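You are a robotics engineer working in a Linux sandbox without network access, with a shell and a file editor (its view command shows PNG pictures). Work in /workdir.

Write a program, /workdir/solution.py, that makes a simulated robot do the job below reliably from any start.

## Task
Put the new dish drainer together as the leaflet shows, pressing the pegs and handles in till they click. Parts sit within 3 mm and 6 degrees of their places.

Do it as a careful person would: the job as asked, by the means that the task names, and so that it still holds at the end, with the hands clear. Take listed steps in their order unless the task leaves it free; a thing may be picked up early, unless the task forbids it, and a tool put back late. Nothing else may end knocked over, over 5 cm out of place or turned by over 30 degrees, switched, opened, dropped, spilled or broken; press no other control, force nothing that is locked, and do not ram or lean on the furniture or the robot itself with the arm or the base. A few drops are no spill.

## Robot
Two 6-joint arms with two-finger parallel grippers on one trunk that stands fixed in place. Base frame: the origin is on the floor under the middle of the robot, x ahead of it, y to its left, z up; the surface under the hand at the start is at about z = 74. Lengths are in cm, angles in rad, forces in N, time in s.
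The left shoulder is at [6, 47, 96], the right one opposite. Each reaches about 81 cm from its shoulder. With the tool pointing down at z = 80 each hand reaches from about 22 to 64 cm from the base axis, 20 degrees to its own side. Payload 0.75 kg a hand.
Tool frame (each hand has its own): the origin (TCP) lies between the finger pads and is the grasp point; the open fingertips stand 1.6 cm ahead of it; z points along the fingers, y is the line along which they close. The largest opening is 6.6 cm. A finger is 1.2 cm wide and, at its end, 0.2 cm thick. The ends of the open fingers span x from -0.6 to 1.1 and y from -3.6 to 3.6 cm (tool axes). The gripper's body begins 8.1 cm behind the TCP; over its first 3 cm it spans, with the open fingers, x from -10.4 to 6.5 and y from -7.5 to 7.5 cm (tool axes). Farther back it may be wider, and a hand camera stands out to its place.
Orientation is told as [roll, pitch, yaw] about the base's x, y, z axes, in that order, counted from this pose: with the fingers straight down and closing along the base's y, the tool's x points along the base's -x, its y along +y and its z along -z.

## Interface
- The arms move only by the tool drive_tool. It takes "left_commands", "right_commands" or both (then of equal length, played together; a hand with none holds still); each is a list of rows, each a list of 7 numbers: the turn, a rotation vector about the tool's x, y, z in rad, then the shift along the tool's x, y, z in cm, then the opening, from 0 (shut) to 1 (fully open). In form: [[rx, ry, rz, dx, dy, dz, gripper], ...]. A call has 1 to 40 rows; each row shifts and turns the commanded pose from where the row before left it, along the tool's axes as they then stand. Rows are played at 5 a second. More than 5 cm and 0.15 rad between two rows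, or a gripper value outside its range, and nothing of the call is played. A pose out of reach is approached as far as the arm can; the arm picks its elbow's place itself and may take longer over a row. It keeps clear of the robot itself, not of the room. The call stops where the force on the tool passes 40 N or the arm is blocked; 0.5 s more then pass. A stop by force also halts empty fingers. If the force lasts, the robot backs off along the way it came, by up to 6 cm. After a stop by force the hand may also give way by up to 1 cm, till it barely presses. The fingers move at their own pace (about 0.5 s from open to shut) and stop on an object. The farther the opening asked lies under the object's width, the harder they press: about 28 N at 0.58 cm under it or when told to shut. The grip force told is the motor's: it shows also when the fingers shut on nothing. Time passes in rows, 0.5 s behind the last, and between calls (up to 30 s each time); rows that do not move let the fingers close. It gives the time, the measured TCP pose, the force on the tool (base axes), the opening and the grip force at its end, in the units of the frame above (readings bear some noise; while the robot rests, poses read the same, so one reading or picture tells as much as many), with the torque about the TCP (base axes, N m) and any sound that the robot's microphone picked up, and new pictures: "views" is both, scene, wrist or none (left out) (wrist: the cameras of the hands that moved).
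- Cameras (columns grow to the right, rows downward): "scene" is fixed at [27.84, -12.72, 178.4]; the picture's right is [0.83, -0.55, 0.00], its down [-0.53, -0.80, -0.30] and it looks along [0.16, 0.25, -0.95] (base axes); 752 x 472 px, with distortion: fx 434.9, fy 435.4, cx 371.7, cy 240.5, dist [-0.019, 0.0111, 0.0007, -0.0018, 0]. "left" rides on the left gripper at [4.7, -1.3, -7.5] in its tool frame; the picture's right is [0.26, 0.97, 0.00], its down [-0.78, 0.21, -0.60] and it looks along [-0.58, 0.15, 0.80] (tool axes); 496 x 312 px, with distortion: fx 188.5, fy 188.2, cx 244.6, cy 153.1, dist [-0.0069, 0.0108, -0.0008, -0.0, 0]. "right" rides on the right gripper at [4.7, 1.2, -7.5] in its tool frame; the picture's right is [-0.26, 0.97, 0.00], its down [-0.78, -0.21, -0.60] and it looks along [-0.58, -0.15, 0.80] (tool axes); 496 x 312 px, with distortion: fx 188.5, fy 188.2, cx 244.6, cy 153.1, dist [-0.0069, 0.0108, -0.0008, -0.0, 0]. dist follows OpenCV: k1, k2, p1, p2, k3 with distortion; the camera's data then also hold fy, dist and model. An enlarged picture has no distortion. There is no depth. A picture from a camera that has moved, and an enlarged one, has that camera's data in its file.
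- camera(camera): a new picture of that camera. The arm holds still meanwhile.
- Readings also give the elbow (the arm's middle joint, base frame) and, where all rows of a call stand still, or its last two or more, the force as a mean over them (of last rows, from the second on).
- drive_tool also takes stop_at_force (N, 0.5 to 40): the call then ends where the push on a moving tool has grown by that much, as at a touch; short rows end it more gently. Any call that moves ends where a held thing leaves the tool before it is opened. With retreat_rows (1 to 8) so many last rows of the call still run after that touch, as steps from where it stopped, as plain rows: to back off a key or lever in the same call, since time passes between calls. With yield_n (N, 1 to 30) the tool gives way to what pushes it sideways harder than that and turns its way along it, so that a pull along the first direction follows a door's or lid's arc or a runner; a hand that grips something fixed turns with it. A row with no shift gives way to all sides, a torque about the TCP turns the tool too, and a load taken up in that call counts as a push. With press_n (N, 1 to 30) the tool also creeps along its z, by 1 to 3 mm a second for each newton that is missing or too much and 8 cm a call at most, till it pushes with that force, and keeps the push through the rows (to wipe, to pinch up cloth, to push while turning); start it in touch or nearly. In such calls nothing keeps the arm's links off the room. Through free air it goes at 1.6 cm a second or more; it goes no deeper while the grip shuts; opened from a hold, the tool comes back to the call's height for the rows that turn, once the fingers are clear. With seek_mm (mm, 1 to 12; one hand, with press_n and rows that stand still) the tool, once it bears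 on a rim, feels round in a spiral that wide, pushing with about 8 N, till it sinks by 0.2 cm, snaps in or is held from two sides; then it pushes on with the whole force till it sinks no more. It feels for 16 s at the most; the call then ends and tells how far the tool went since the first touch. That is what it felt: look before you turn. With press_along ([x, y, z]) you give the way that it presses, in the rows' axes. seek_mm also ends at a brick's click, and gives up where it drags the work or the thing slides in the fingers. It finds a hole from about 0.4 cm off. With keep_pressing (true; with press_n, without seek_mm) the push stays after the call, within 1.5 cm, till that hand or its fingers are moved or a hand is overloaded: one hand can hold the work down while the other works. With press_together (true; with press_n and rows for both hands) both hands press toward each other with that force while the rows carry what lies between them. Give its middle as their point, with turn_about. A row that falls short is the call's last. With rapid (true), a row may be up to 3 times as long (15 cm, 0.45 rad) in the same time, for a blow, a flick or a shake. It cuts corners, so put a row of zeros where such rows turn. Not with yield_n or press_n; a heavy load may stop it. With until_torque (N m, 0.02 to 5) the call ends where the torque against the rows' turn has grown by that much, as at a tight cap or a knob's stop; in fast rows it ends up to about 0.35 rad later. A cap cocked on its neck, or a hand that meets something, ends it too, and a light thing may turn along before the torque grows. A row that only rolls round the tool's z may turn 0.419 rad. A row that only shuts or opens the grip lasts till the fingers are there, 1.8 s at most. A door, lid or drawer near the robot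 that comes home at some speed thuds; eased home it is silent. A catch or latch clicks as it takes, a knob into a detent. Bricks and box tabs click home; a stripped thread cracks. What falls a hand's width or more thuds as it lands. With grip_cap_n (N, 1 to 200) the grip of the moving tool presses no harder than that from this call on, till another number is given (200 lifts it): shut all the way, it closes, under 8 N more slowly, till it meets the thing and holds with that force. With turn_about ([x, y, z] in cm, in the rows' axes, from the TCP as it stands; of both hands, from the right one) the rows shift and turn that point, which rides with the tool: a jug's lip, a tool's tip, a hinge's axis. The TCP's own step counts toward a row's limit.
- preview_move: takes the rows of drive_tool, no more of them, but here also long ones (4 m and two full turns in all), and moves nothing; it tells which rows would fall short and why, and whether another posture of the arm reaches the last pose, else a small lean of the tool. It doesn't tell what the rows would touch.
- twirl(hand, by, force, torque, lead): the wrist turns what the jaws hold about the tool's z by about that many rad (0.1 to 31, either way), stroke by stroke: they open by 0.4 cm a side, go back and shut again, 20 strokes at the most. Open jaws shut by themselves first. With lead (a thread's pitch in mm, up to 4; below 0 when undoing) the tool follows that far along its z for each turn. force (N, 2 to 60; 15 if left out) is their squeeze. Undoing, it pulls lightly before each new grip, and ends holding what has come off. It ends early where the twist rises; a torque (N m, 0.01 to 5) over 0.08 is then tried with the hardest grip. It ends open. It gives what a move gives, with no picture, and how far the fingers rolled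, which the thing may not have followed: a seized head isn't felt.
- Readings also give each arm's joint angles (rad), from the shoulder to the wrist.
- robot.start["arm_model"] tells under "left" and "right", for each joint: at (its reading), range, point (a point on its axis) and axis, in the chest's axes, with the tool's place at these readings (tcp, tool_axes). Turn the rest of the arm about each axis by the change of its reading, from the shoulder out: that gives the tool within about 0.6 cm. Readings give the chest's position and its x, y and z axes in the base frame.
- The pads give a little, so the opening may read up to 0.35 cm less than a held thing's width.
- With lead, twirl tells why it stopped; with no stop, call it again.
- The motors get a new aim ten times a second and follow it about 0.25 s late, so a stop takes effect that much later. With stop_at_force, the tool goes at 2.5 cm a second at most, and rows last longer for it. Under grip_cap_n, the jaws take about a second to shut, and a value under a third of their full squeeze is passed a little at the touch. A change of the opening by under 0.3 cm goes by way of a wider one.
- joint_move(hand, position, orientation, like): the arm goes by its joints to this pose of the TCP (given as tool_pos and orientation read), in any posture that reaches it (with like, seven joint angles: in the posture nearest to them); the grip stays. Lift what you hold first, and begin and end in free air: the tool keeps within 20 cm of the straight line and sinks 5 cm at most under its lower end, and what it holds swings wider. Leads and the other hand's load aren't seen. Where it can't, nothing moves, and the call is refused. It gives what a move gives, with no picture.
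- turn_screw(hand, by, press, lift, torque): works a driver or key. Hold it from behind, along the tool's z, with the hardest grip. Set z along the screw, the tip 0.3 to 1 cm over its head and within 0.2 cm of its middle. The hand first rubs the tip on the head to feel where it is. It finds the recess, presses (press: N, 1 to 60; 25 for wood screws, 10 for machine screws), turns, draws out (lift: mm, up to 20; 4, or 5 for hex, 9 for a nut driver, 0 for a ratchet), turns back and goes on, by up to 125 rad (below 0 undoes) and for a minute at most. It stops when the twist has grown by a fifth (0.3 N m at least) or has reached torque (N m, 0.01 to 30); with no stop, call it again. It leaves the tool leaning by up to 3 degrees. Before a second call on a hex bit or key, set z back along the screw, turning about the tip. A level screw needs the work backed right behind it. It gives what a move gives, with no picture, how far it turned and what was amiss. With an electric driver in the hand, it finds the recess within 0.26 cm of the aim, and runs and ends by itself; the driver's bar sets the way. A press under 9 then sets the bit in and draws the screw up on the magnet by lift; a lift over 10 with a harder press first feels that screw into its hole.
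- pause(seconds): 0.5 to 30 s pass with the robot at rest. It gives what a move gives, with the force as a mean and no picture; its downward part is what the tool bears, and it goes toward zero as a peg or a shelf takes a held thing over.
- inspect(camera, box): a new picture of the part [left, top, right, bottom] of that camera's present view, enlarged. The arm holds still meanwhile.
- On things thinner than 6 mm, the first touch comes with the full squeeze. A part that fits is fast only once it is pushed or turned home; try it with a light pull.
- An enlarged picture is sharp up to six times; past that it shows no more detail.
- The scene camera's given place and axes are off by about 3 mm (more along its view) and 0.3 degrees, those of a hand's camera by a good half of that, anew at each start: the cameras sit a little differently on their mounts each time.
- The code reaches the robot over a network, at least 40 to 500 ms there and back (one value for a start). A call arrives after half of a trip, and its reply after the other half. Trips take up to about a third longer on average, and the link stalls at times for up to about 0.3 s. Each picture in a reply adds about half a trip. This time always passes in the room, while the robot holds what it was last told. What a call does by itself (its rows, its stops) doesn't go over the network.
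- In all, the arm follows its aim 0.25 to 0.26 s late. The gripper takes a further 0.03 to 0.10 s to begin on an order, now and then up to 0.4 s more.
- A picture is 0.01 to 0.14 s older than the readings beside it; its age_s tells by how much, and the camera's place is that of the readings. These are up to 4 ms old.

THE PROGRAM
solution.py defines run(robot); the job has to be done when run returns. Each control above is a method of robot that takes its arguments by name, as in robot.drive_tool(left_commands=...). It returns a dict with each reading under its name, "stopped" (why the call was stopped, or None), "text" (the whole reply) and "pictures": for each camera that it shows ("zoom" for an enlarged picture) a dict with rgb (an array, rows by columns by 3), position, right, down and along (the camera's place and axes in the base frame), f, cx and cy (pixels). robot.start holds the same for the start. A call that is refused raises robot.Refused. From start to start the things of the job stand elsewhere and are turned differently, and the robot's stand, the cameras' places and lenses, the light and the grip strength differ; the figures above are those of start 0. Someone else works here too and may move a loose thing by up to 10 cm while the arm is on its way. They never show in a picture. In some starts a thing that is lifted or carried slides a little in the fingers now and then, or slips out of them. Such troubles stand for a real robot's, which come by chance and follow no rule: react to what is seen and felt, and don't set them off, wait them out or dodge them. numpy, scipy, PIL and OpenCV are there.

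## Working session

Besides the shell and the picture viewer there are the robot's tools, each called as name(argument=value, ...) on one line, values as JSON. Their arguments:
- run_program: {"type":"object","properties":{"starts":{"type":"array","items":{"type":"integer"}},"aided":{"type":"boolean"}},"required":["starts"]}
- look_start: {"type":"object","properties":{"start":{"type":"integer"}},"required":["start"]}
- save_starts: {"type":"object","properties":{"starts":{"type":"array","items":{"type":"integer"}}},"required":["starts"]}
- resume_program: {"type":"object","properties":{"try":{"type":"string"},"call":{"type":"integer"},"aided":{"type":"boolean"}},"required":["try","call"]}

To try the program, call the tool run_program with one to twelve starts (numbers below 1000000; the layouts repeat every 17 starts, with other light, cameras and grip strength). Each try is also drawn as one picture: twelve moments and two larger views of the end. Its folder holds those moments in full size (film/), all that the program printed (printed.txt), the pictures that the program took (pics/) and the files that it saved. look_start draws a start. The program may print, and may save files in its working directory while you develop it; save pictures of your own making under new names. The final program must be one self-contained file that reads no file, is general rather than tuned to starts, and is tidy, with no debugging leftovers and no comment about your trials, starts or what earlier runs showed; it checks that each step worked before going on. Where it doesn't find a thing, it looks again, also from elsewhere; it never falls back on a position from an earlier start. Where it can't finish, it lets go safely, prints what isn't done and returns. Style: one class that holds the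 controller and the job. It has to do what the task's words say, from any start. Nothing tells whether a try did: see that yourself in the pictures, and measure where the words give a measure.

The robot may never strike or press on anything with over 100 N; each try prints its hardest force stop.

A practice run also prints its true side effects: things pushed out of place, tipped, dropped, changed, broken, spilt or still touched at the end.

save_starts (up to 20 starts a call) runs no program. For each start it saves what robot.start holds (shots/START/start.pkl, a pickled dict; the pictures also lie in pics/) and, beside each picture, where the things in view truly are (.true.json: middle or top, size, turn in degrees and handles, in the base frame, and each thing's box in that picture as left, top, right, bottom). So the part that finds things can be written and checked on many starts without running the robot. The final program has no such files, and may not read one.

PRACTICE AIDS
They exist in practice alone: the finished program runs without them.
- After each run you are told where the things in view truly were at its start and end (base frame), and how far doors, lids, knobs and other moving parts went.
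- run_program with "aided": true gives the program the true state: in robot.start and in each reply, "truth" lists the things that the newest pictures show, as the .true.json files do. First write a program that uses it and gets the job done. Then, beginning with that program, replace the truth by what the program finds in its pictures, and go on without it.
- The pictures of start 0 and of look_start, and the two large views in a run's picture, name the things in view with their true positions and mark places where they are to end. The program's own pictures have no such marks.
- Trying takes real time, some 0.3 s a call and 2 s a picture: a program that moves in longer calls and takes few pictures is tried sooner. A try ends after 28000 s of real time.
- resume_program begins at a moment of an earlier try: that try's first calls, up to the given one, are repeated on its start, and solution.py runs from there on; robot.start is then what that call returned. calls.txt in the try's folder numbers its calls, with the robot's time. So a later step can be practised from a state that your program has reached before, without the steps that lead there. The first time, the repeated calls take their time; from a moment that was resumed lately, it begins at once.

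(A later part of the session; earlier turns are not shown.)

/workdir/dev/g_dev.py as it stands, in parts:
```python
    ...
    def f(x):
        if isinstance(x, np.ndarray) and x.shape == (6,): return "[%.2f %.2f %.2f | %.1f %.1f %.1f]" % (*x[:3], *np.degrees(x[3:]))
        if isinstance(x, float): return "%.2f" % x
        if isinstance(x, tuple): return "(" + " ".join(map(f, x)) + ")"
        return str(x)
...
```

run_program(starts=[174,160,161,162,163,164,165,166,167,168,170,171], aided=true)

```text
start 174: the program ran to its end; ended at 630 s after 324 calls; force stops 0; side effects: none; picture: runs/049_start174/film.png
truly, at the start (base frame, cm): drainer base middle [56.6, 14.3, 75.2], turned -93.0 degrees; tall plate hoop middle [61.8, 52.1, 79.1], turned -90.0 degrees; tall plate hoop middle [47.8, 45.1, 79.1], turned -90.0 degrees; tall plate hoop middle [61.7, 38.1, 79.1], turned -90.0 degrees; low plate hoop middle [47.8, 52.1, 77.7], turned -90.0 degrees; low plate hoop middle [61.8, 45.1, 77.7], turned -90.0 degrees; low plate hoop middle [47.7, 38.1, 77.7], turned -90.0 degrees; cutlery cup middle [54.8, -34.0, 78.7], turned -57.0 degrees; cutlery cup middle [38.7, 13.3, 78.7], turned -132.0 degrees; tumbler peg middle [45.0, -9.0, 79.1], turned 90.0 degrees; tumbler peg middle [45.0, -14.0, 79.1], turned 90.0 degrees; tumbler peg middle [45.0, -19.0, 79.1], turned 90.0 degrees; tumbler peg middle [45.0, -24.0, 79.1], turned 90.0 degrees; drainer handle middle [61.5, -18.5, 77.6], turned -90.0 degrees; drainer handle middle [61.5, -24.5, 77.6], turned -90.0 degrees; hoop packing tray middle [54.8, 45.1, 74.8], turned -90.0 degrees
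truly, at the end (base frame, cm): drainer base middle [44.0, 14.2, 75.2], turned -102.0 degrees; tall plate hoop middle [49.9, 22.1, 79.2], turned -101.0 degrees; tall plate hoop middle [50.4, 24.9, 79.2], turned -101.0 degrees; tall plate hoop middle [49.3, 19.2, 79.2], turned -101.0 degrees; low plate hoop middle [48.1, 13.5, 77.8], turned -102.0 degrees; low plate hoop middle [48.8, 16.4, 77.8], turned -102.0 degrees; low plate hoop middle [47.5, 10.8, 77.8], turned -102.0 degrees; cutlery cup middle [54.8, -34.0, 78.7], turned -57.0 degrees; cutlery cup middle [55.9, -46.1, 78.7], turned -94.0 degrees; tumbler peg middle [45.0, -9.0, 79.1], turned 90.0 degrees; tumbler peg middle [45.0, -14.0, 79.1], turned 90.0 degrees; tumbler peg middle [45.0, -19.0, 79.1], turned 90.0 degrees; tumbler peg middle [45.0, -24.0, 79.1], turned 90.0 degrees; drainer handle middle [61.5, -18.5, 77.6], turned -90.0 degrees; drainer handle middle [61.5, -24.5, 77.6], turned -90.0 degrees

start 160: the program ran to its end; ended at 482 s after 274 calls; force stops 0; side effects: none; picture: runs/049_start160/film.png
truly, at the start (base frame, cm): drainer base middle [54.2, 14.2, 75.2], turned -89.0 degrees; tall plate hoop middle [59.2, 52.0, 79.1], turned -94.0 degrees; tall plate hoop middle [44.7, 46.0, 79.1], turned -94.0 degrees; tall plate hoop middle [58.2, 38.0, 79.1], turned -94.0 degrees; low plate hoop middle [45.2, 53.0, 77.7], turned -94.0 degrees; low plate hoop middle [58.7, 45.0, 77.7], turned -94.0 degrees; low plate hoop middle [44.2, 39.0, 77.7], turned -94.0 degrees; cutlery cup middle [38.3, -33.6, 78.7], turned 113.0 degrees; cutlery cup middle [35.0, 6.0, 78.7], turned 37.0 degrees; tumbler peg middle [40.0, -9.0, 79.1], turned 90.0 degrees; tumbler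 peg middle [40.0, -14.0, 79.1], turned 90.0 degrees; tumbler peg middle [40.0, -19.0, 79.1], turned 90.0 degrees; tumbler peg middle [40.0, -24.0, 79.1], turned 90.0 degrees; drainer handle middle [56.5, -18.5, 77.6], turned -90.0 degrees; drainer handle middle [56.5, -24.5, 77.6], turned -90.0 degrees; hoop packing tray middle [51.7, 45.5, 74.8], turned -94.0 degrees
truly, at the end (base frame, cm): drainer base middle [38.3, 14.2, 75.2], turned -98.0 degrees; tall plate hoop middle [43.3, 19.6, 79.2], turned -98.0 degrees; tall plate hoop middle [44.0, 25.3, 79.2], turned -98.0 degrees; tall plate hoop middle [43.7, 22.4, 79.2], turned -98.0 degrees; low plate hoop middle [42.5, 13.9, 77.8], turned -98.0 degrees; low plate hoop middle [42.1, 11.0, 77.8], turned -98.0 degrees; low plate hoop middle [42.8, 16.7, 77.8], turned -98.0 degrees; cutlery cup middle [38.3, -33.6, 78.7], turned 113.0 degrees; cutlery cup middle [43.8, -43.8, 78.7], turned 92.0 degrees; tumbler peg middle [40.0, -9.0, 79.1], turned 90.0 degrees; tumbler peg middle [40.0, -14.0, 79.1], turned 90.0 degrees; tumbler peg middle [40.0, -19.0, 79.1], turned 90.0 degrees; tumbler peg middle [40.0, -24.0, 79.1], turned 90.0 degrees; drainer handle middle [56.5, -18.5, 77.6], turned -90.0 degrees; drainer handle middle [56.5, -24.5, 77.6], turned -90.0 degrees

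start 161: the program ran to its end; ended at 551 s after 280 calls; force stops 0; side effects: none; picture: runs/049_start161/film.png
truly, at the start (base frame, cm): drainer base middle [48.6, 10.2, 75.2], turned 157.0 degrees; tall plate hoop middle [57.7, 48.3, 79.1], turned -88.0 degrees; tall plate hoop middle [43.9, 40.9, 79.1], turned -88.0 degrees; tall plate hoop middle [58.1, 34.3, 79.1], turned -88.0 degrees; low plate hoop middle [43.7, 47.9, 77.7], turned -88.0 degrees; low plate hoop middle [57.9, 41.3, 77.7], turned -88.0 degrees; low plate hoop middle [44.1, 33.9, 77.7], turned -88.0 degrees; cutlery cup middle [47.0, -24.5, 79.1], turned 180.0 degrees; cutlery cup middle [53.1, -39.2, 78.7], turned -65.0 degrees; tumbler peg middle [40.0, -14.0, 79.1], turned 90.0 degrees; tumbler peg middle [40.0, -19.0, 79.1], turned 90.0 degrees; tumbler peg middle [40.0, -24.0, 79.1], turned 90.0 degrees; tumbler peg middle [40.0, -29.0, 79.1], turned 90.0 degrees; drainer handle middle [56.5, -23.5, 77.6], turned -90.0 degrees; drainer handle middle [56.5, -29.5, 77.6], turned -90.0 degrees; hoop packing tray middle [50.9, 41.1, 74.8], turned -88.0 degrees
truly, at the end (base frame, cm): drainer base middle [37.7, 9.4, 75.2], turned -97.0 degrees; tall plate hoop middle [42.9, 17.7, 79.2], turned -97.0 degrees; tall plate hoop middle [43.3, 20.6, 79.2], turned -97.0 degrees; tall plate hoop middle [42.6, 14.8, 79.2], turned -97.0 degrees; low plate hoop middle [41.9, 9.1, 77.8], turned -97.0 degrees; low plate hoop middle [42.4, 11.9, 78.3], turned 82.0 degrees; low plate hoop middle [41.6, 6.1, 77.8], turned 83.0 degrees; cutlery cup middle [47.1, -24.5, 79.1], turned 180.0 degrees; cutlery cup middle [53.1, -39.2, 78.7], turned -65.0 degrees; tumbler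 peg middle [40.2, -14.0, 79.1], turned 90.0 degrees; tumbler peg middle [40.1, -19.0, 79.1], turned 90.0 degrees; tumbler peg middle [40.1, -24.0, 79.1], turned 90.0 degrees; tumbler peg middle [40.1, -29.0, 79.1], turned 90.0 degrees; drainer handle middle [56.6, -23.6, 77.6], turned -90.0 degrees; drainer handle middle [56.6, -29.6, 77.6], turned -90.0 degrees
the fingers missed the low hoop

start 162: the program ran to its end; ended at 641 s after 383 calls; force stops 0; side effects: none; picture: runs/049_start162/film.png
truly, at the start (base frame, cm): drainer base middle [48.3, 4.6, 75.2], turned -86.0 degrees; tall plate hoop middle [55.1, 44.0, 79.1], turned -95.0 degrees; tall plate hoop middle [40.6, 38.1, 79.1], turned -95.0 degrees; tall plate hoop middle [54.0, 30.0, 79.1], turned -95.0 degrees; low plate hoop middle [41.2, 45.1, 77.7], turned -95.0 degrees; low plate hoop middle [54.6, 37.0, 77.7], turned -95.0 degrees; low plate hoop middle [40.0, 31.2, 77.7], turned -95.0 degrees; cutlery cup middle [29.9, -5.2, 78.7], turned 101.0 degrees; cutlery cup middle [39.7, -44.3, 78.7], turned 19.0 degrees; tumbler peg middle [35.0, -19.0, 79.1], turned 90.0 degrees; tumbler peg middle [35.0, -24.0, 79.1], turned 90.0 degrees; tumbler peg middle [35.0, -29.0, 79.1], turned 90.0 degrees; tumbler peg middle [35.0, -34.0, 79.1], turned 90.0 degrees; drainer handle middle [51.5, -28.5, 77.6], turned -90.0 degrees; drainer handle middle [51.5, -34.5, 77.6], turned -90.0 degrees; peg packing tray middle [45.5, -26.5, 74.8], turned -90.0 degrees
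truly, at the end (base frame, cm): drainer base middle [40.0, 4.9, 75.2], turned -32.0 degrees; tall plate hoop middle [34.6, 13.2, 79.2], turned -32.0 degrees; tall plate hoop middle [32.2, 14.7, 79.2], turned -32.0 degrees; tall plate hoop middle [37.1, 11.7, 79.2], turned -32.0 degrees; low plate hoop middle [42.0, 8.5, 77.8], turned -32.0 degrees; low plate hoop middle [54.4, 37.5, 77.7], turned -96.0 degrees; low plate hoop middle [44.5, 7.1, 77.8], turned -32.0 degrees; cutlery cup middle [43.2, -55.3, 78.7], turned 91.0 degrees; cutlery cup middle [39.7, -44.3, 78.7], turned 19.0 degrees; tumbler peg middle [35.0, -19.0, 79.1], turned 90.0 degrees; tumbler peg middle [35.0, -24.0, 79.1], turned 90.0 degrees; tumbler peg middle [35.0, -29.0, 79.1], turned 90.0 degrees; tumbler peg middle [35.0, -34.0, 79.1], turned 90.0 degrees; drainer handle middle [51.5, -28.5, 77.6], turned -90.0 degrees; drainer handle middle [51.5, -34.5, 77.6], turned -90.0 degrees

start 163: the program ran to its end; ended at 471 s after 274 calls; force stops 0; side effects: none; picture: runs/049_start163/film.png
truly, at the start (base frame, cm): drainer base middle [55.5, -0.3, 75.2], turned -89.0 degrees; tall plate hoop middle [60.1, 38.9, 79.1], turned -88.0 degrees; tall plate hoop middle [46.4, 31.3, 79.1], turned -88.0 degrees; tall plate hoop middle [60.7, 24.9, 79.1], turned -88.0 degrees; low plate hoop middle [46.1, 38.3, 77.7], turned -88.0 degrees; low plate hoop middle [60.4, 31.9, 77.7], turned -88.0 degrees; low plate hoop middle [46.7, 24.3, 77.7], turned -88.0 degrees; cutlery cup middle [46.9, -36.4, 79.1], turned -11.0 degrees; cutlery cup middle [34.9, -5.4, 78.7], turned 138.0 degrees; tumbler peg middle [41.3, -24.5, 79.1], turned 90.0 degrees; tumbler peg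 middle [41.4, -29.5, 79.1], turned 90.0 degrees; tumbler peg middle [41.4, -34.5, 79.1], turned 90.0 degrees; tumbler peg middle [41.4, -39.5, 79.1], turned 90.0 degrees; drainer handle middle [57.9, -33.8, 77.6], turned -90.0 degrees; drainer handle middle [57.9, -39.8, 77.6], turned -90.0 degrees; hoop packing tray middle [53.4, 31.6, 74.8], turned -88.0 degrees
truly, at the end (base frame, cm): drainer base middle [37.6, 0.8, 75.2], turned -89.0 degrees; tall plate hoop middle [41.7, 9.8, 79.2], turned -89.0 degrees; tall plate hoop middle [41.7, 12.7, 79.2], turned -89.0 degrees; tall plate hoop middle [41.8, 6.9, 79.2], turned -89.0 degrees; low plate hoop middle [41.8, 1.1, 77.8], turned -89.0 degrees; low plate hoop middle [41.9, -1.8, 77.8], turned -89.0 degrees; low plate hoop middle [41.2, 4.0, 78.4], turned -89.0 degrees; cutlery cup middle [46.9, -36.4, 79.1], turned -11.0 degrees; cutlery cup middle [43.7, -52.5, 78.7], turned 91.0 degrees; tumbler peg middle [41.3, -24.5, 79.1], turned 90.0 degrees; tumbler peg middle [41.4, -29.5, 79.1], turned 90.0 degrees; tumbler peg middle [41.4, -34.5, 79.1], turned 90.0 degrees; tumbler peg middle [41.4, -39.5, 79.1], turned 90.0 degrees; drainer handle middle [57.9, -33.8, 77.6], turned -90.0 degrees; drainer handle middle [57.9, -39.8, 77.6], turned -90.0 degrees
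the fingers missed the low hoop

start 164: the program ran to its end; ended at 627 s after 302 calls; force stops 0; side effects: none; picture: runs/049_start164/film.png
truly, at the start (base frame, cm): drainer base middle [49.1, -4.7, 75.2], turned -86.0 degrees; tall plate hoop middle [54.7, 33.7, 79.1], turned -89.0 degrees; tall plate hoop middle [40.8, 26.5, 79.1], turned -89.0 degrees; tall plate hoop middle [55.0, 19.7, 79.1], turned -89.0 degrees; low plate hoop middle [40.7, 33.5, 77.7], turned -89.0 degrees; low plate hoop middle [54.8, 26.7, 77.7], turned -89.0 degrees; low plate hoop middle [41.0, 19.5, 77.7], turned -89.0 degrees; cutlery cup middle [29.3, -7.4, 78.7], turned 164.0 degrees; cutlery cup middle [50.1, -30.3, 79.1], turned -19.0 degrees; tumbler peg middle [35.0, -29.0, 79.1], turned 90.0 degrees; tumbler peg middle [35.0, -34.0, 79.1], turned 90.0 degrees; tumbler peg middle [35.0, -39.0, 79.1], turned 90.0 degrees; tumbler peg middle [35.0, -44.0, 79.1], turned 90.0 degrees; drainer handle middle [51.5, -38.5, 77.6], turned -90.0 degrees; peg packing tray middle [45.5, -36.5, 74.8], turned -90.0 degrees; hoop packing tray middle [47.8, 26.6, 74.8], turned -89.0 degrees
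truly, at the end (base frame, cm): drainer base middle [38.7, -4.9, 75.2], turned -62.0 degrees; tall plate hoop middle [38.3, 5.0, 79.2], turned 118.0 degrees; tall plate hoop middle [36.9, 7.5, 79.2], turned 118.0 degrees; tall plate hoop middle [39.7, 2.4, 79.2], turned 118.0 degrees; low plate hoop middle [42.4, -2.7, 77.8], turned 118.0 degrees; low plate hoop middle [41.1, -0.2, 77.8], turned 118.0 degrees; low plate hoop middle [43.8, -5.3, 77.8], turned 118.0 degrees; cutlery cup middle [43.2, -55.8, 78.7], turned 178.0 degrees; cutlery cup middle [50.0, -30.5, 79.1], turned -18.0 degrees; tumbler peg middle [34.9, -29.3, 79.1], turned 91.0 degrees; tumbler peg middle [34.9, -34.3, 79.1], turned 91.0 degrees; tumbler peg middle [35.0, -39.3, 79.1], turned 91.0 degrees; tumbler peg middle [35.0, -44.3, 79.1], turned 91.0 degrees; drainer handle middle [51.5, -38.6, 77.6], turned -89.0 degrees; drainer handle middle [51.5, -44.6, 77.6], turned -89.0 degrees

start 165: the program ran to its end; ended at 475 s after 240 calls; force stops 0; side effects: none; picture: runs/049_start165/film.png
truly, at the start (base frame, cm): drainer base middle [44.5, 1.2, 75.2], turned 1.0 degrees; tall plate hoop middle [53.8, 41.6, 79.1], turned -93.0 degrees; tall plate hoop middle [39.4, 35.5, 79.1], turned -93.0 degrees; tall plate hoop middle [52.9, 27.6, 79.1], turned -93.0 degrees; low plate hoop middle [39.8, 42.4, 77.7], turned -93.0 degrees; low plate hoop middle [53.3, 34.6, 77.7], turned -93.0 degrees; low plate hoop middle [39.0, 28.5, 77.7], turned -93.0 degrees; cutlery cup middle [43.9, -21.4, 79.1], turned 42.0 degrees; cutlery cup middle [33.0, -44.8, 78.7], turned 95.0 degrees; tumbler peg middle [37.1, -19.2, 79.1], turned 93.0 degrees; tumbler peg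 middle [37.4, -24.2, 79.1], turned 93.0 degrees; tumbler peg middle [37.6, -29.2, 79.1], turned 93.0 degrees; tumbler peg middle [37.8, -34.2, 79.1], turned 93.0 degrees; drainer handle middle [54.1, -28.0, 77.6], turned -87.0 degrees; drainer handle middle [54.3, -34.0, 77.6], turned -87.0 degrees; hoop packing tray middle [46.4, 35.0, 74.8], turned -93.0 degrees
truly, at the end (base frame, cm): drainer base middle [35.6, 4.9, 75.2], turned -37.0 degrees; tall plate hoop middle [30.9, 13.6, 79.2], turned -37.0 degrees; tall plate hoop middle [28.6, 15.4, 79.2], turned -37.0 degrees; tall plate hoop middle [33.3, 11.9, 79.2], turned -36.0 degrees; low plate hoop middle [37.9, 8.4, 77.8], turned -36.0 degrees; low plate hoop middle [40.2, 6.7, 77.8], turned -37.0 degrees; low plate hoop middle [35.6, 10.2, 77.8], turned -37.0 degrees; cutlery cup middle [43.9, -21.4, 79.1], turned 42.0 degrees; cutlery cup middle [33.0, -44.8, 78.7], turned 95.0 degrees; tumbler peg middle [37.1, -19.2, 79.1], turned 93.0 degrees; tumbler peg middle [37.4, -24.2, 79.1], turned 93.0 degrees; tumbler peg middle [37.6, -29.2, 79.1], turned 93.0 degrees; tumbler peg middle [37.8, -34.2, 79.1], turned 93.0 degrees; drainer handle middle [54.1, -28.0, 77.6], turned -87.0 degrees; drainer handle middle [54.3, -34.0, 77.6], turned -87.0 degrees

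start 166: the program ran to its end; ended at 616 s after 252 calls; force stops 0; side effects: none; picture: runs/049_start166/film.png
truly, at the start (base frame, cm): drainer base middle [42.1, -4.7, 75.2], turned -94.0 degrees; tall plate hoop middle [54.2, 33.2, 79.1], turned -91.0 degrees; tall plate hoop middle [40.2, 26.3, 79.1], turned -91.0 degrees; tall plate hoop middle [54.1, 19.2, 79.1], turned -91.0 degrees; low plate hoop middle [40.2, 33.3, 77.7], turned -91.0 degrees; low plate hoop middle [54.2, 26.2, 77.7], turned -91.0 degrees; low plate hoop middle [40.1, 19.3, 77.7], turned -91.0 degrees; cutlery cup middle [55.6, -33.5, 79.1], turned 102.0 degrees; cutlery cup middle [43.4, -38.2, 79.1], turned -112.0 degrees; tumbler peg middle [35.5, -31.3, 79.1], turned 95.0 degrees; tumbler peg middle [35.9, -36.3, 79.1], turned 95.0 degrees; tumbler peg middle [36.4, -41.3, 79.1], turned 95.0 degrees; tumbler peg middle [36.9, -46.3, 79.1], turned 95.0 degrees; drainer handle middle [52.8, -39.3, 77.6], turned -85.0 degrees; drainer handle middle [53.3, -45.3, 77.6], turned -85.0 degrees; peg packing tray middle [46.6, -37.9, 74.8], turned -85.0 degrees
truly, at the end (base frame, cm): drainer base middle [39.4, -5.8, 75.2], turned -62.0 degrees; tall plate hoop middle [38.9, 4.1, 79.2], turned 118.0 degrees; tall plate hoop middle [37.5, 6.6, 79.2], turned 118.0 degrees; tall plate hoop middle [40.2, 1.5, 79.2], turned 118.0 degrees; low plate hoop middle [43.0, -3.6, 77.8], turned -62.0 degrees; low plate hoop middle [41.6, -1.0, 77.8], turned 118.0 degrees; low plate hoop middle [44.4, -6.2, 77.8], turned 118.0 degrees; cutlery cup middle [55.6, -33.5, 79.1], turned 102.0 degrees; cutlery cup middle [43.4, -38.2, 79.1], turned -112.0 degrees;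 tumbler peg middle [35.5, -31.3, 79.1], turned 95.0 degrees; tumbler peg middle [35.9, -36.3, 79.1], turned 95.0 degrees; tumbler peg middle [36.4, -41.3, 79.1], turned 95.0 degrees; tumbler peg middle [36.9, -46.3, 79.1], turned 95.0 degrees; drainer handle middle [52.8, -39.3, 77.6], turned -85.0 degrees; drainer handle middle [53.3, -45.3, 77.6], turned -85.0 degrees

start 167: the program ran to its end; ended at 678 s after 346 calls; force stops 0; side effects: none; picture: runs/049_start167/film.png
truly, at the start (base frame, cm): drainer base middle [47.7, 7.7, 75.2], turned -173.0 degrees; tall plate hoop middle [58.6, 41.6, 79.1], turned -93.0 degrees; tall plate hoop middle [44.3, 35.5, 79.1], turned -93.0 degrees; tall plate hoop middle [57.8, 27.7, 79.1], turned -93.0 degrees; low plate hoop middle [44.7, 42.4, 77.7], turned -93.0 degrees; low plate hoop middle [58.2, 34.7, 77.7], turned -93.0 degrees; low plate hoop middle [43.8, 28.5, 77.7], turned -93.0 degrees; cutlery cup middle [50.4, -25.6, 79.1], turned 10.0 degrees; cutlery cup middle [42.3, -10.6, 78.7], turned -14.0 degrees; tumbler peg middle [39.7, -21.5, 79.1], turned 92.0 degrees; tumbler peg middle [39.9, -26.5, 79.1], turned 92.0 degrees; tumbler peg middle [40.1, -31.5, 79.1], turned 92.0 degrees; tumbler peg middle [40.3, -36.5, 79.1], turned 92.0 degrees; drainer handle middle [56.5, -30.4, 77.6], turned -88.0 degrees; drainer handle middle [56.8, -36.4, 77.6], turned -88.0 degrees; hoop packing tray middle [51.2, 35.1, 74.8], turned -93.0 degrees
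truly, at the end (base frame, cm): drainer base middle [37.9, 5.1, 75.2], turned -91.0 degrees; tall plate hoop middle [42.3, 13.9, 79.2], turned -91.0 degrees; tall plate hoop middle [42.4, 16.9, 79.2], turned -91.0 degrees; tall plate hoop middle [42.2, 11.0, 79.2], turned -91.0 degrees; low plate hoop middle [44.7, 42.7, 77.7], turned -94.0 degrees; low plate hoop middle [58.2, 34.8, 77.7], turned -94.0 degrees; low plate hoop middle [42.1, 2.4, 77.8], turned -91.0 degrees; cutlery cup middle [50.4, -25.6, 79.1], turned 10.0 degrees; cutlery cup middle [43.8, -52.0, 78.7], turned 3.0 degrees; tumbler peg middle [39.7, -21.5, 79.1], turned 92.0 degrees; tumbler peg middle [39.9, -26.5, 79.1], turned 92.0 degrees; tumbler peg middle [40.1, -31.5, 79.1], turned 92.0 degrees; tumbler peg middle [40.3, -36.5, 79.1], turned 92.0 degrees; drainer handle middle [56.5, -30.4, 77.6], turned -88.0 degrees; drainer handle middle [56.8, -36.4, 77.6], turned -88.0 degrees
the left arm was stopped: stopped in row 8 (left hand): the held thing left the tool; the commanded pose is now the measured one
the tall hoop has slipped out of the fingers
the fingers missed the low hoop

start 168: the program ran to its end; ended at 702 s after 402 calls; force stops 0; side effects: none; picture: runs/049_start168/film.png
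truly, at the start (base frame, cm): drainer base middle [50.8, 0.3, 75.2], turned -84.0 degrees; tall plate hoop middle [52.5, 40.2, 79.1], turned -86.0 degrees; tall plate hoop middle [39.0, 32.2, 79.1], turned -86.0 degrees; tall plate hoop middle [53.5, 26.2, 79.1], turned -86.0 degrees; low plate hoop middle [38.5, 39.2, 77.7], turned -86.0 degrees; low plate hoop middle [53.0, 33.2, 77.7], turned -86.0 degrees; low plate hoop middle [39.5, 25.2, 77.7], turned -86.0 degrees; cutlery cup middle [42.3, -29.2, 79.1], turned -99.0 degrees; cutlery cup middle [32.2, -47.4, 78.7], turned -147.0 degrees; tumbler peg middle [35.0, -24.0, 79.1], turned 90.0 degrees; tumbler peg middle [35.0, -29.0, 79.1], turned 90.0 degrees; tumbler peg middle [35.0, -34.0, 79.1], turned 90.0 degrees; tumbler peg middle [35.0, -39.0, 79.1], turned 90.0 degrees; drainer handle middle [51.5, -33.5, 77.6], turned -90.0 degrees; drainer handle middle [51.5, -39.5, 77.6], turned -90.0 degrees; hoop packing tray middle [46.0, 32.7, 74.8], turned -86.0 degrees
truly, at the end (base frame, cm): drainer base middle [39.2, 0.5, 75.2], turned -38.0 degrees; tall plate hoop middle [34.8, 9.3, 79.2], turned -38.0 degrees; tall plate hoop middle [32.5, 11.1, 79.2], turned -38.0 degrees; tall plate hoop middle [37.1, 7.6, 79.2], turned -38.0 degrees; low plate hoop middle [41.7, 4.0, 77.8], turned 142.0 degrees; low plate hoop middle [39.4, 5.8, 78.3], turned 142.0 degrees; low plate hoop middle [43.9, 2.2, 77.8], turned 142.0 degrees; cutlery cup middle [42.3, -29.6, 79.1], turned -99.0 degrees; cutlery cup middle [32.2, -47.4, 78.7], turned -147.0 degrees; tumbler peg middle [35.0, -24.4, 79.1], turned 90.0 degrees; tumbler peg middle [35.0, -29.4, 79.1], turned 90.0 degrees; tumbler peg middle [35.0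, -34.4, 79.1], turned 90.0 degrees; tumbler peg middle [35.0, -39.4, 79.1], turned 90.0 degrees; drainer handle middle [51.5, -33.9, 77.6], turned -90.0 degrees; drainer handle middle [51.4, -39.9, 77.6], turned -90.0 degrees

start 170: the program ran to its end; ended at 647 s after 352 calls; force stops 0; side effects: none; picture: runs/049_start170/film.png
truly, at the start (base frame, cm): drainer base middle [57.1, 14.8, 75.2], turned 93.0 degrees; tall plate hoop middle [60.7, 52.9, 79.1], turned -89.0 degrees; tall plate hoop middle [46.8, 45.7, 79.1], turned -89.0 degrees; tall plate hoop middle [60.9, 38.9, 79.1], turned -89.0 degrees; low plate hoop middle [46.7, 52.7, 77.7], turned -89.0 degrees; low plate hoop middle [60.8, 45.9, 77.7], turned -89.0 degrees; low plate hoop middle [46.9, 38.7, 77.7], turned -89.0 degrees; cutlery cup middle [34.6, 0.5, 78.7], turned -128.0 degrees; cutlery cup middle [33.0, 15.3, 78.7], turned -95.0 degrees; tumbler peg middle [39.9, -11.8, 79.1], turned 94.0 degrees; tumbler peg middle [40.2, -16.8, 79.1], turned 94.0 degrees; tumbler peg middle [40.5, -21.8, 79.1], turned 94.0 degrees; tumbler peg middle [40.9, -26.7, 79.1], turned 94.0 degrees; drainer handle middle [57.0, -20.2, 77.6], turned -86.0 degrees; drainer handle middle [57.4, -26.2, 77.6], turned -86.0 degrees; peg packing tray middle [50.9, -18.6, 74.8], turned -86.0 degrees
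truly, at the end (base frame, cm): drainer base middle [38.2, 12.3, 75.2], turned -108.0 degrees; tall plate hoop middle [45.0, 19.4, 79.2], turned 71.0 degrees; tall plate hoop middle [45.9, 22.2, 79.2], turned 72.0 degrees; tall plate hoop middle [44.0, 16.7, 79.2], turned 72.0 degrees; low plate hoop middle [42.2, 11.2, 77.8], turned -108.0 degrees; low plate hoop middle [41.3, 8.4, 77.8], turned -108.0 degrees; low plate hoop middle [43.1, 13.9, 77.8], turned -108.0 degrees; cutlery cup middle [47.8, -14.9, 79.1], turned -176.0 degrees; cutlery cup middle [34.7, 48.1, 78.7], turned -86.0 degrees; tumbler peg middle [39.7, -12.3, 79.1], turned 95.0 degrees; tumbler peg middle [40.1, -17.3, 79.1], turned 95.0 degrees; tumbler peg middle [40.5, -22.2, 79.1], turned 95.0 degrees; tumbler peg middle [40.9, -27.2, 79.1], turned 95.0 degrees; drainer handle middle [56.9, -20.4, 77.6], turned -85.0 degrees; drainer handle middle [57.4, -26.4, 77.6], turned -85.0 degrees

start 171: the program ran to its end; ended at 558 s after 289 calls; force stops 0; side effects: none; picture: runs/049_start171/film.png
truly, at the start (base frame, cm): drainer base middle [53.2, 4.8, 75.2], turned 178.0 degrees; tall plate hoop middle [64.2, 38.8, 79.1], turned -86.0 degrees; tall plate hoop middle [50.7, 30.9, 79.1], turned -86.0 degrees; tall plate hoop middle [65.2, 24.9, 79.1], turned -86.0 degrees; low plate hoop middle [50.2, 37.8, 77.7], turned -86.0 degrees; low plate hoop middle [64.7, 31.9, 77.7], turned -86.0 degrees; low plate hoop middle [51.2, 23.9, 77.7], turned -86.0 degrees; cutlery cup middle [38.5, -26.5, 78.7], turned -86.0 degrees; cutlery cup middle [37.4, -36.1, 78.7], turned 14.0 degrees; tumbler peg middle [47.2, -23.6, 79.1], turned 91.0 degrees; tumbler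 peg middle [47.3, -28.6, 79.1], turned 91.0 degrees; tumbler peg middle [47.4, -33.6, 79.1], turned 91.0 degrees; tumbler peg middle [47.4, -38.6, 79.1], turned 91.0 degrees; drainer handle middle [63.8, -32.9, 77.6], turned -89.0 degrees; drainer handle middle [63.9, -38.9, 77.6], turned -89.0 degrees; hoop packing tray middle [57.7, 31.4, 74.8], turned -86.0 degrees
truly, at the end (base frame, cm): drainer base middle [42.5, 1.1, 75.2], turned -100.0 degrees; tall plate hoop middle [48.2, 9.1, 79.2], turned -100.0 degrees; tall plate hoop middle [48.7, 11.9, 79.2], turned -101.0 degrees; tall plate hoop middle [47.7, 6.2, 79.2], turned -100.0 degrees; low plate hoop middle [46.7, 0.6, 77.8], turned -100.0 degrees; low plate hoop middle [46.1, -2.4, 77.8], turned -100.0 degrees; low plate hoop middle [46.4, 3.5, 78.4], turned -100.0 degrees; cutlery cup middle [38.5, -26.5, 78.7], turned -86.0 degrees; cutlery cup middle [37.4, -36.1, 78.7], turned 14.0 degrees; tumbler peg middle [47.2, -23.6, 79.1], turned 91.0 degrees; tumbler peg middle [47.3, -28.6, 79.1], turned 91.0 degrees; tumbler peg middle [47.4, -33.6, 79.1], turned 91.0 degrees; tumbler peg middle [47.4, -38.6, 79.1], turned 91.0 degrees; drainer handle middle [63.8, -32.9, 77.6], turned -89.0 degrees; drainer handle middle [63.9, -38.9, 77.6], turned -89.0 degrees
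the fingers missed the low hoop
the low hoop is not where it should stand
```

```bash
cd /workdir && cp clean_v5.py solution.py; for s in 161 163 168 171; do echo == $s; grep -h "FIT\|FORCED\|CHECK\|TROUBLE\|REVISIT\|END" runs/049_start$s/log.txt | sed 's/ base \[.*\] [-0-9.]*//' | awk '/FIT \(low/{f=1} f' | cut -c1-190; done
```

```text
== 161
321/163 FIT (low 2.70 4.20 1.57) left 0.02 0.00 
371/190 CHECK low 0.73 0.76 0.57 0.60 [-0.07 0.09 -0.02 | 1.1 0.3 0.3] [-3.92 -8.66 21.06] TRUE d [-0.07  0.1 ] z 0.1 yaw 0 tilt 0 #48
371/190 FIT (low -0.20 4.20 1.57) left 0.00 0.00 
430/221 CHECK low 0.86 0.87 0.52 0.64 [-0.00 -0.06 0.01 | -1.1 -1.4 0.1] [-7.61  6.33 21.01] TRUE d [0.01 0.01] z 0.1 yaw 0 tilt 0 #58
430/221 FIT (low -3.10 4.20 1.57) left 0.44 0.12 
468/238 FORCED low [-0.78  0.  ] TRUE d [-0.76 -0.03] z 0.9 yaw -1 tilt 5 
476/243 CHECK low 0.56 0.83 0.56 0.24 [-1.07 0.12 0.51 | 0.4 7.8 -0.0] [-3.92 -6.68 20.96] TRUE d [-0.67  0.08] z 0.8 yaw 0 tilt 7 #64
492/252 TROUBLE the fingers missed the low hoop 
504/257 REVISIT low left 
515/261 CHECK low 0.72 0.86 0.66 0.69 [-0.76 0.02 0.14 | -1.0 4.1 -0.4] [ 7.22 -3.9  20.77] TRUE d [-0.56 -0.  ] z 0.8 yaw 0 tilt 7 #70
542/277 CHECK low 0.75 0.87 0.83 0.65 [-0.30 0.11 0.06 | -0.4 2.0 -0.3] [ 7.62 -3.18 20.34] TRUE d [-0.16  0.05] z 0.6 yaw -1 tilt 7 #75
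551/279 END [('low', True, 0), ('tall', True, 1), ('low', True, 0), ('tall', True, 1), ('low', True, 3), ('tall', True, 1)] VERDICT [('low', np.float64(0.17), 0.65, 7), ('cup', np.float64(26
== 163
249/151 FIT (low 2.70 4.20 1.57) left 0.62 0.38 
279/167 FORCED low [0.93 0.  ] TRUE d [0.25 0.02] z 0.8 yaw 1 tilt 7 
286/172 CHECK low 0.80 0.91 0.48 0.94 [0.59 0.05 0.60 | -0.4 -6.6 0.4] [-15.15   8.1   18.75] TRUE d [0.15 0.02] z 0.8 yaw 1 tilt 7 #43
301/181 TROUBLE the fingers missed the low hoop 
309/186 REVISIT low right 
319/190 CHECK low 0.83 0.96 0.45 0.97 [0.52 0.00 0.59 | 0.2 -6.6 0.0] [-11.81  -8.41  20.28] TRUE d [0.25 0.02] z 0.8 yaw 0 tilt 7 #49
347/207 CHECK low 0.97 0.97 0.46 0.71 [-0.00 0.01 0.01 | 0.9 -1.3 -0.0] [-12.18  -8.79  19.89] TRUE d [-0.05  0.03] z 0.1 yaw 0 tilt 0 #54
347/207 FIT (low -3.10 4.20 1.57) left 0.99 0.38 
387/225 FORCED low [-0.88  0.  ] TRUE d [-0.84  0.04] z 1.0 yaw 1 tilt 3 
394/230 CHECK low 0.64 0.90 0.82 0.49 [-0.55 -0.18 0.13 | -0.9 4.2 1.3] [-16.59   4.46  18.74] TRUE d [-0.74  0.04] z 0.8 yaw 1 tilt 7 #60
422/246 CHECK low 0.67 0.90 0.83 0.50 [-0.03 -0.32 0.17 | -1.5 0.7 0.1] [-16.18   3.64  18.58] TRUE d [-0.64  0.04] z 0.8 yaw 0 tilt 7 #65
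422/246 FIT (low -0.20 4.20 1.57) left 0.45 0.36 
465/272 CHECK low 0.94 0.94 0.60 0.63 [-0.00 -0.05 0.02 | -0.9 -0.4 0.1] [-15.99   6.16  18.54] TRUE d [0.   0.03] z 0.1 yaw 0 tilt 0 #74
470/273 END [('low', True, 1), ('tall', True, 1), ('low', True, 0), ('tall', True, 0), ('low', True, 3), ('tall', True, 0)] VERDICT [('low', np.float64(0.55), 0.75, 7), ('cup', np.float64(29
== 168
376/221 FIT (low 2.70 4.20 1.57) left 0.63 0.23 
414/240 FORCED low [0.82 0.  ] TRUE d [ 0.39 -0.09] z 0.8 yaw -1 tilt 6 
422/245 CHECK low 0.37 0.89 0.31 0.89 [0.66 -0.10 0.61 | 0.2 -6.6 0.1] [ -8.74 -11.35  20.16] TRUE d [0.41 0.05] z 0.8 yaw -1 tilt 7 #63
451/262 CHECK low 0.86 0.87 0.42 0.51 [-0.07 0.03 -0.07 | 0.9 0.1 0.3] [ -8.82 -11.19  19.82] TRUE d [0.05 0.02] z 0.1 yaw -1 tilt 0 #68
451/262 FIT (low -0.20 4.20 1.57) left 0.52 0.20 
488/279 FORCED low [-0.89  0.  ] TRUE d [-0.61 -0.14] z 0.8 yaw -1 tilt 6 
496/284 CHECK low 0.73 0.90 0.70 0.25 [-0.85 0.19 0.20 | -0.8 6.9 -0.6] [-9.24 -8.32 20.25] TRUE d [-0.58  0.15] z 0.8 yaw -1 tilt 7 #74
537/307 CHECK low 0.86 0.87 0.48 0.68 [-0.04 0.04 -0.03 | 0.6 0.1 0.2] [-10.27  -9.18  19.54] TRUE d [-0.02  0.08] z 0.1 yaw 0 tilt 0 #80
537/307 FIT (low -3.10 4.20 1.57) left 0.59 0.23 
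576/325 FORCED low [0.69 0.  ] TRUE d [ 0.46 -0.07] z 0.8 yaw 0 tilt 6 
583/330 CHECK low 0.64 0.75 0.55 0.72 [0.77 0.14 0.10 | -0.4 -5.2 0.5] [-8.64 -6.39 20.13] TRUE d [0.4 0. ] z 0.8 yaw 0 tilt 7 #86
611/346 CHECK low 0.61 0.86 0.41 0.82 [0.58 0.16 0.18 | -1.0 -4.3 0.7] [-9.46 -7.97 19.84] TRUE d [0.2 0.1] z 0.8 yaw 0 tilt 7 #91
645/369 CHECK low 0.72 0.76 0.44 0.74 [0.39 0.21 -0.01 | -0.4 -4.4 0.6] [-8.81 -6.33 20.25] TRUE d [-0.02  0.06] z 0.6 yaw 0 tilt 7 #98
670/384 CHECK low 0.75 0.83 0.43 0.76 [0.34 0.14 0.22 | -0.8 -4.5 0.8] [-8.85 -7.88 20.26] TRUE d [-0.1  -0.01] z 0.6 yaw 0 tilt 7 #103
695/400 CHECK low 0.68 0.75 0.30 0.67 [0.40 0.20 -0.06 | -0.2 -4.8 0.4] [-8.71 -6.91 20.32] TRUE d [-0.1  -0.01] z 0.6 yaw 0 tilt 7 #108
702/401 END [('low', True, 1), ('tall', True, 1), ('low', True, 1), ('tall', np.False_, 4), ('low', False, 4), ('tall', True, 1)] VERDICT [('low', np.float64(0.1), 0.65, 7), ('cup', np.float
== 171
276/147 FIT (low 2.70 4.20 1.57) left 1.06 0.38 
315/167 FORCED low [0.82 0.  ] TRUE d [0.41 0.16] z 0.8 yaw 1 tilt 7 
323/172 CHECK low 0.75 0.90 0.52 0.91 [0.66 0.08 0.61 | -0.3 -6.6 0.0] [-15.22   8.31  19.25] TRUE d [0.43 0.06] z 0.8 yaw 1 tilt 7 #41
340/181 TROUBLE the fingers missed the low hoop 
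349/186 REVISIT low right 
360/190 CHECK low 0.40 0.88 0.39 0.85 [0.89 0.13 0.38 | 0.3 -5.7 0.5] [-14.71  -8.68  18.82] TRUE d [0.53 0.08] z 0.8 yaw 0 tilt 7 #47
394/208 CHECK low 0.93 0.93 0.51 0.64 [-0.00 0.03 0.01 | 0.7 -0.3 0.1] [-15.68  -7.86  18.98] TRUE d [-0.06 -0.02] z 0.1 yaw 0 tilt 0 #52
394/208 FIT (low -3.10 4.20 1.57) left 1.28 0.38 
438/227 FORCED low [-0.75  0.  ] TRUE d [-0.89  0.02] z 1.0 yaw 0 tilt 4 
446/232 CHECK low 0.65 0.90 0.80 0.48 [-0.57 -0.20 0.10 | -0.9 4.0 1.3] [-16.21   4.27  18.98] TRUE d [-0.79  0.04] z 0.8 yaw 0 tilt 7 #58
452/236 TROUBLE the low hoop is not where it should stand 
460/241 REVISIT low left 
472/245 CHECK low 0.60 0.84 0.77 0.38 [-0.53 -0.21 -0.01 | -0.8 3.6 1.2] [-18.75   4.17  17.72] TRUE d [-0.79  0.04] z 0.8 yaw 0 tilt 7 #64
472/245 FIT (low -0.20 4.20 1.57) left 0.73 0.36 
511/264 FORCED low [0.79 0.  ] TRUE d [0.53 0.03] z 0.8 yaw -1 tilt 7 
520/269 CHECK low 0.53 0.82 0.45 0.79 [0.80 -0.12 0.27 | -0.5 -4.4 -1.0] [-15.18   5.92  19.33] TRUE d [0.53 0.03] z 0.8 yaw -1 tilt 7 #70
550/286 CHECK low 0.91 0.91 0.50 0.55 [-0.01 -0.03 0.01 | -1.1 -1.0 0.2] [-15.72   6.53  18.47] TRUE d [0.02 0.04] z 0.1 yaw 0 tilt 0 #75
558/288 END [('low', True, 2), ('tall', True, 0), ('low', True, 1), ('tall', True, 1), ('low', True, 3), ('tall', True, 1)] VERDICT [('low', np.float64(0.78), 0.75, 7), ('cup', np.float64(18
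```

```bash
cd /workdir && python - <<'E'
import glob,re,numpy as np
nums=lambda s:[float(x) for x in re.findall(r'-?\d+\.?\d*',s)]
T={}
for d in sorted(glob.glob('runs/049_*')):
    for l in open(d+'/log.txt'):
        if ' CHECK ' in l and 'TRUE' in l:
            w=l.split(); sc=list(map(float,w[3:7])); f=nums(l[l.index('['):l.index(']')]); z=float(l[l.index(' z '):].split()[1])
            flagged=f[2]>=0.35 or np.hypot(f[3],f[4])>4
            k=(w[2],'perched' if z>0.3 else 'seated','flag' if flagged else 'pass'); T.setdefault(k,[]).append(round(max(sc[1:])-sc[0],2))
            if (z>0.3)!=flagged: print(d[9:],l[:150].strip())
for k in sorted(T): print(k,len(T[k]),sorted(T[k]))
E
```

```text
start161 146/68 CHECK tall 0.85 0.95 0.49 0.55 [0.04 0.17 0.51 | -0.9 -1.2 0.3] [-4.94  7.17 21.23] TRUE d [-0.12  0.09] z 0.1 yaw 0 tilt 0 base [37.4, 9.4] -9
start161 542/277 CHECK low 0.75 0.87 0.83 0.65 [-0.30 0.11 0.06 | -0.4 2.0 -0.3] [ 7.62 -3.18 20.34] TRUE d [-0.16  0.05] z 0.6 yaw -1 tilt 7 base [37.7, 9.4]
start162 252/136 CHECK tall 0.82 0.88 0.35 0.59 [-0.04 0.08 0.38 | -1.1 -1.4 0.1] [-8.39  5.92 21.05] TRUE d [-0.11  0.02] z 0.1 yaw 0 tilt 0 base [40.0, 4.8]
start162 290/163 CHECK tall 0.84 0.91 0.40 0.59 [-0.01 0.06 0.45 | -1.3 -1.1 0.2] [-8.29  5.8  21.08] TRUE d [ 0.03 -0.01] z 0.1 yaw 0 tilt 0 base [40.0, 4.8]
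start162 392/225 CHECK tall 0.85 0.93 0.36 0.61 [-0.02 0.09 0.51 | -1.2 -1.2 -0.1] [-8.34  6.18 20.75] TRUE d [ 0.08 -0.02] z 0.1 yaw 0 tilt 0 base [40.0, 4.8]
start162 436/257 CHECK tall 0.87 0.98 0.39 0.65 [-0.02 0.07 0.51 | -1.2 -1.1 -0.0] [-8.37  5.7  21.33] TRUE d [ 0.08 -0.02] z 0.1 yaw 0 tilt 0 base [40.0, 4.8]
start162 459/273 CHECK tall 0.88 0.94 0.39 0.58 [0.01 0.07 0.43 | -1.4 -1.1 -0.0] [-8.12  6.74 21.22] TRUE d [ 0.08 -0.02] z 0.1 yaw 0 tilt 0 base [40.0, 4.8]
start163 145/81 CHECK tall 0.82 0.88 0.39 0.56 [-0.03 0.10 0.39 | -0.8 -1.2 0.1] [-7.14  5.82 20.87] TRUE d [-0.09  0.03] z 0.1 yaw 0 tilt 0 base [37.8, 0.9] -
start163 422/246 CHECK low 0.67 0.90 0.83 0.50 [-0.03 -0.32 0.17 | -1.5 0.7 0.1] [-16.18   3.64  18.58] TRUE d [-0.64  0.04] z 0.8 yaw 0 tilt 7 base [37.7, 0.8
start164 207/94 CHECK tall 0.84 0.92 0.49 0.52 [0.02 0.07 0.37 | -1.0 -0.7 0.0] [-4.13  6.5  21.34] TRUE d [-0.05 -0.07] z 0.1 yaw 0 tilt 0 base [39.2, 0.2] 5.
start167 271/127 CHECK tall 0.76 0.86 0.46 0.51 [-0.01 0.14 0.54 | -1.1 0.1 -0.0] [ 3.21  6.17 21.3 ] TRUE d [ 0.05 -0.02] z 0.1 yaw 0 tilt 0 base [37.8, 5.2]
start167 341/168 CHECK tall 0.88 0.95 0.66 0.48 [0.05 0.05 0.43 | -0.7 0.6 -0.0] [ 7.43  4.06 20.03] TRUE d [-0.05 -0.03] z 0.1 yaw 0 tilt 0 base [37.8, 5.2] -
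start167 367/184 CHECK tall 0.76 0.90 0.50 0.52 [-0.03 0.17 0.65 | -1.1 0.3 -0.1] [ 3.2   5.76 20.76] TRUE d [ 0.05 -0.02] z 0.1 yaw 0 tilt 0 base [37.8, 5.2]
start167 405/208 CHECK tall 0.77 0.92 0.50 0.54 [-0.04 0.17 0.70 | -1.1 0.4 -0.1] [ 3.5   6.02 20.78] TRUE d [ 0.05 -0.02] z 0.1 yaw 0 tilt 0 base [37.8, 5.2]
start168 286/156 CHECK tall 0.78 0.86 0.40 0.60 [-0.05 0.10 0.47 | -1.4 -1.2 0.2] [-8.28  6.18 21.4 ] TRUE d [ 0.02 -0.04] z 0.1 yaw 0 tilt 0 base [39.5, 0.3]
start168 318/180 CHECK tall 0.82 0.91 0.43 0.68 [-0.02 0.08 0.54 | -1.3 -1.4 0.1] [-8.72  5.72 21.43] TRUE d [ 0.02 -0.04] z 0.1 yaw 0 tilt 0 base [39.5, 0.3]
start168 342/196 CHECK tall 0.78 0.85 0.40 0.57 [0.03 0.08 0.41 | -1.4 -1.4 0.3] [-8.39  6.64 21.49] TRUE d [ 0.02 -0.04] z 0.1 yaw 0 tilt 0 base [39.5, 0.3] -
start168 376/221 CHECK tall 0.83 0.91 0.43 0.68 [-0.00 0.08 0.49 | -1.2 -1.5 0.2] [-8.5   5.6  21.44] TRUE d [ 0.02 -0.04] z 0.1 yaw 0 tilt 0 base [39.5, 0.3]
start171 472/245 CHECK low 0.60 0.84 0.77 0.38 [-0.53 -0.21 -0.01 | -0.8 3.6 1.2] [-18.75   4.17  17.72] TRUE d [-0.79  0.04] z 0.8 yaw 0 tilt 7 base [42.7, 0.
('low', 'perched', 'flag') 32 [0.04, 0.07, 0.08, 0.08, 0.11, 0.14, 0.14, 0.14, 0.14, 0.14, 0.16, 0.16, 0.17, 0.18, 0.23, 0.24, 0.25, 0.25, 0.26, 0.26, 0.27, 0.28, 0.29, 0.31, 0.33, 0.35, 0.36, 0.38, 0.4, 0.41, 0.48, 0.52]
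('low', 'perched', 'pass') 3 [0.12, 0.23, 0.24]
('low', 'seated', 'pass') 29 [-0.01, -0.01, -0.01, 0.0, 0.0, 0.0, 0.0, 0.0, 0.0, 0.0, 0.01, 0.01, 0.01, 0.01, 0.01, 0.01, 0.01, 0.01, 0.01, 0.01, 0.01, 0.01, 0.01, 0.03, 0.03, 0.03, 0.03, 0.04, 0.04]
('tall', 'perched', 'flag') 21 [0.26, 0.28, 0.29, 0.34, 0.38, 0.39, 0.41, 0.42, 0.44, 0.44, 0.44, 0.47, 0.48, 0.48, 0.48, 0.5, 0.52, 0.53, 0.53, 0.54, 0.56]
('tall', 'seated', 'flag') 16 [0.06, 0.06, 0.06, 0.07, 0.07, 0.07, 0.08, 0.08, 0.08, 0.08, 0.09, 0.1, 0.1, 0.11, 0.14, 0.15]
('tall', 'seated', 'pass') 34 [-0.01, -0.01, 0.0, 0.0, 0.0, 0.0, 0.0, 0.0, 0.0, 0.0, 0.0, 0.0, 0.0, 0.0, 0.0, 0.0, 0.0, 0.0, 0.0, 0.0, 0.01, 0.01, 0.01, 0.01, 0.01, 0.01, 0.01, 0.01, 0.02, 0.02, 0.03, 0.03, 0.04, 0.06]
```

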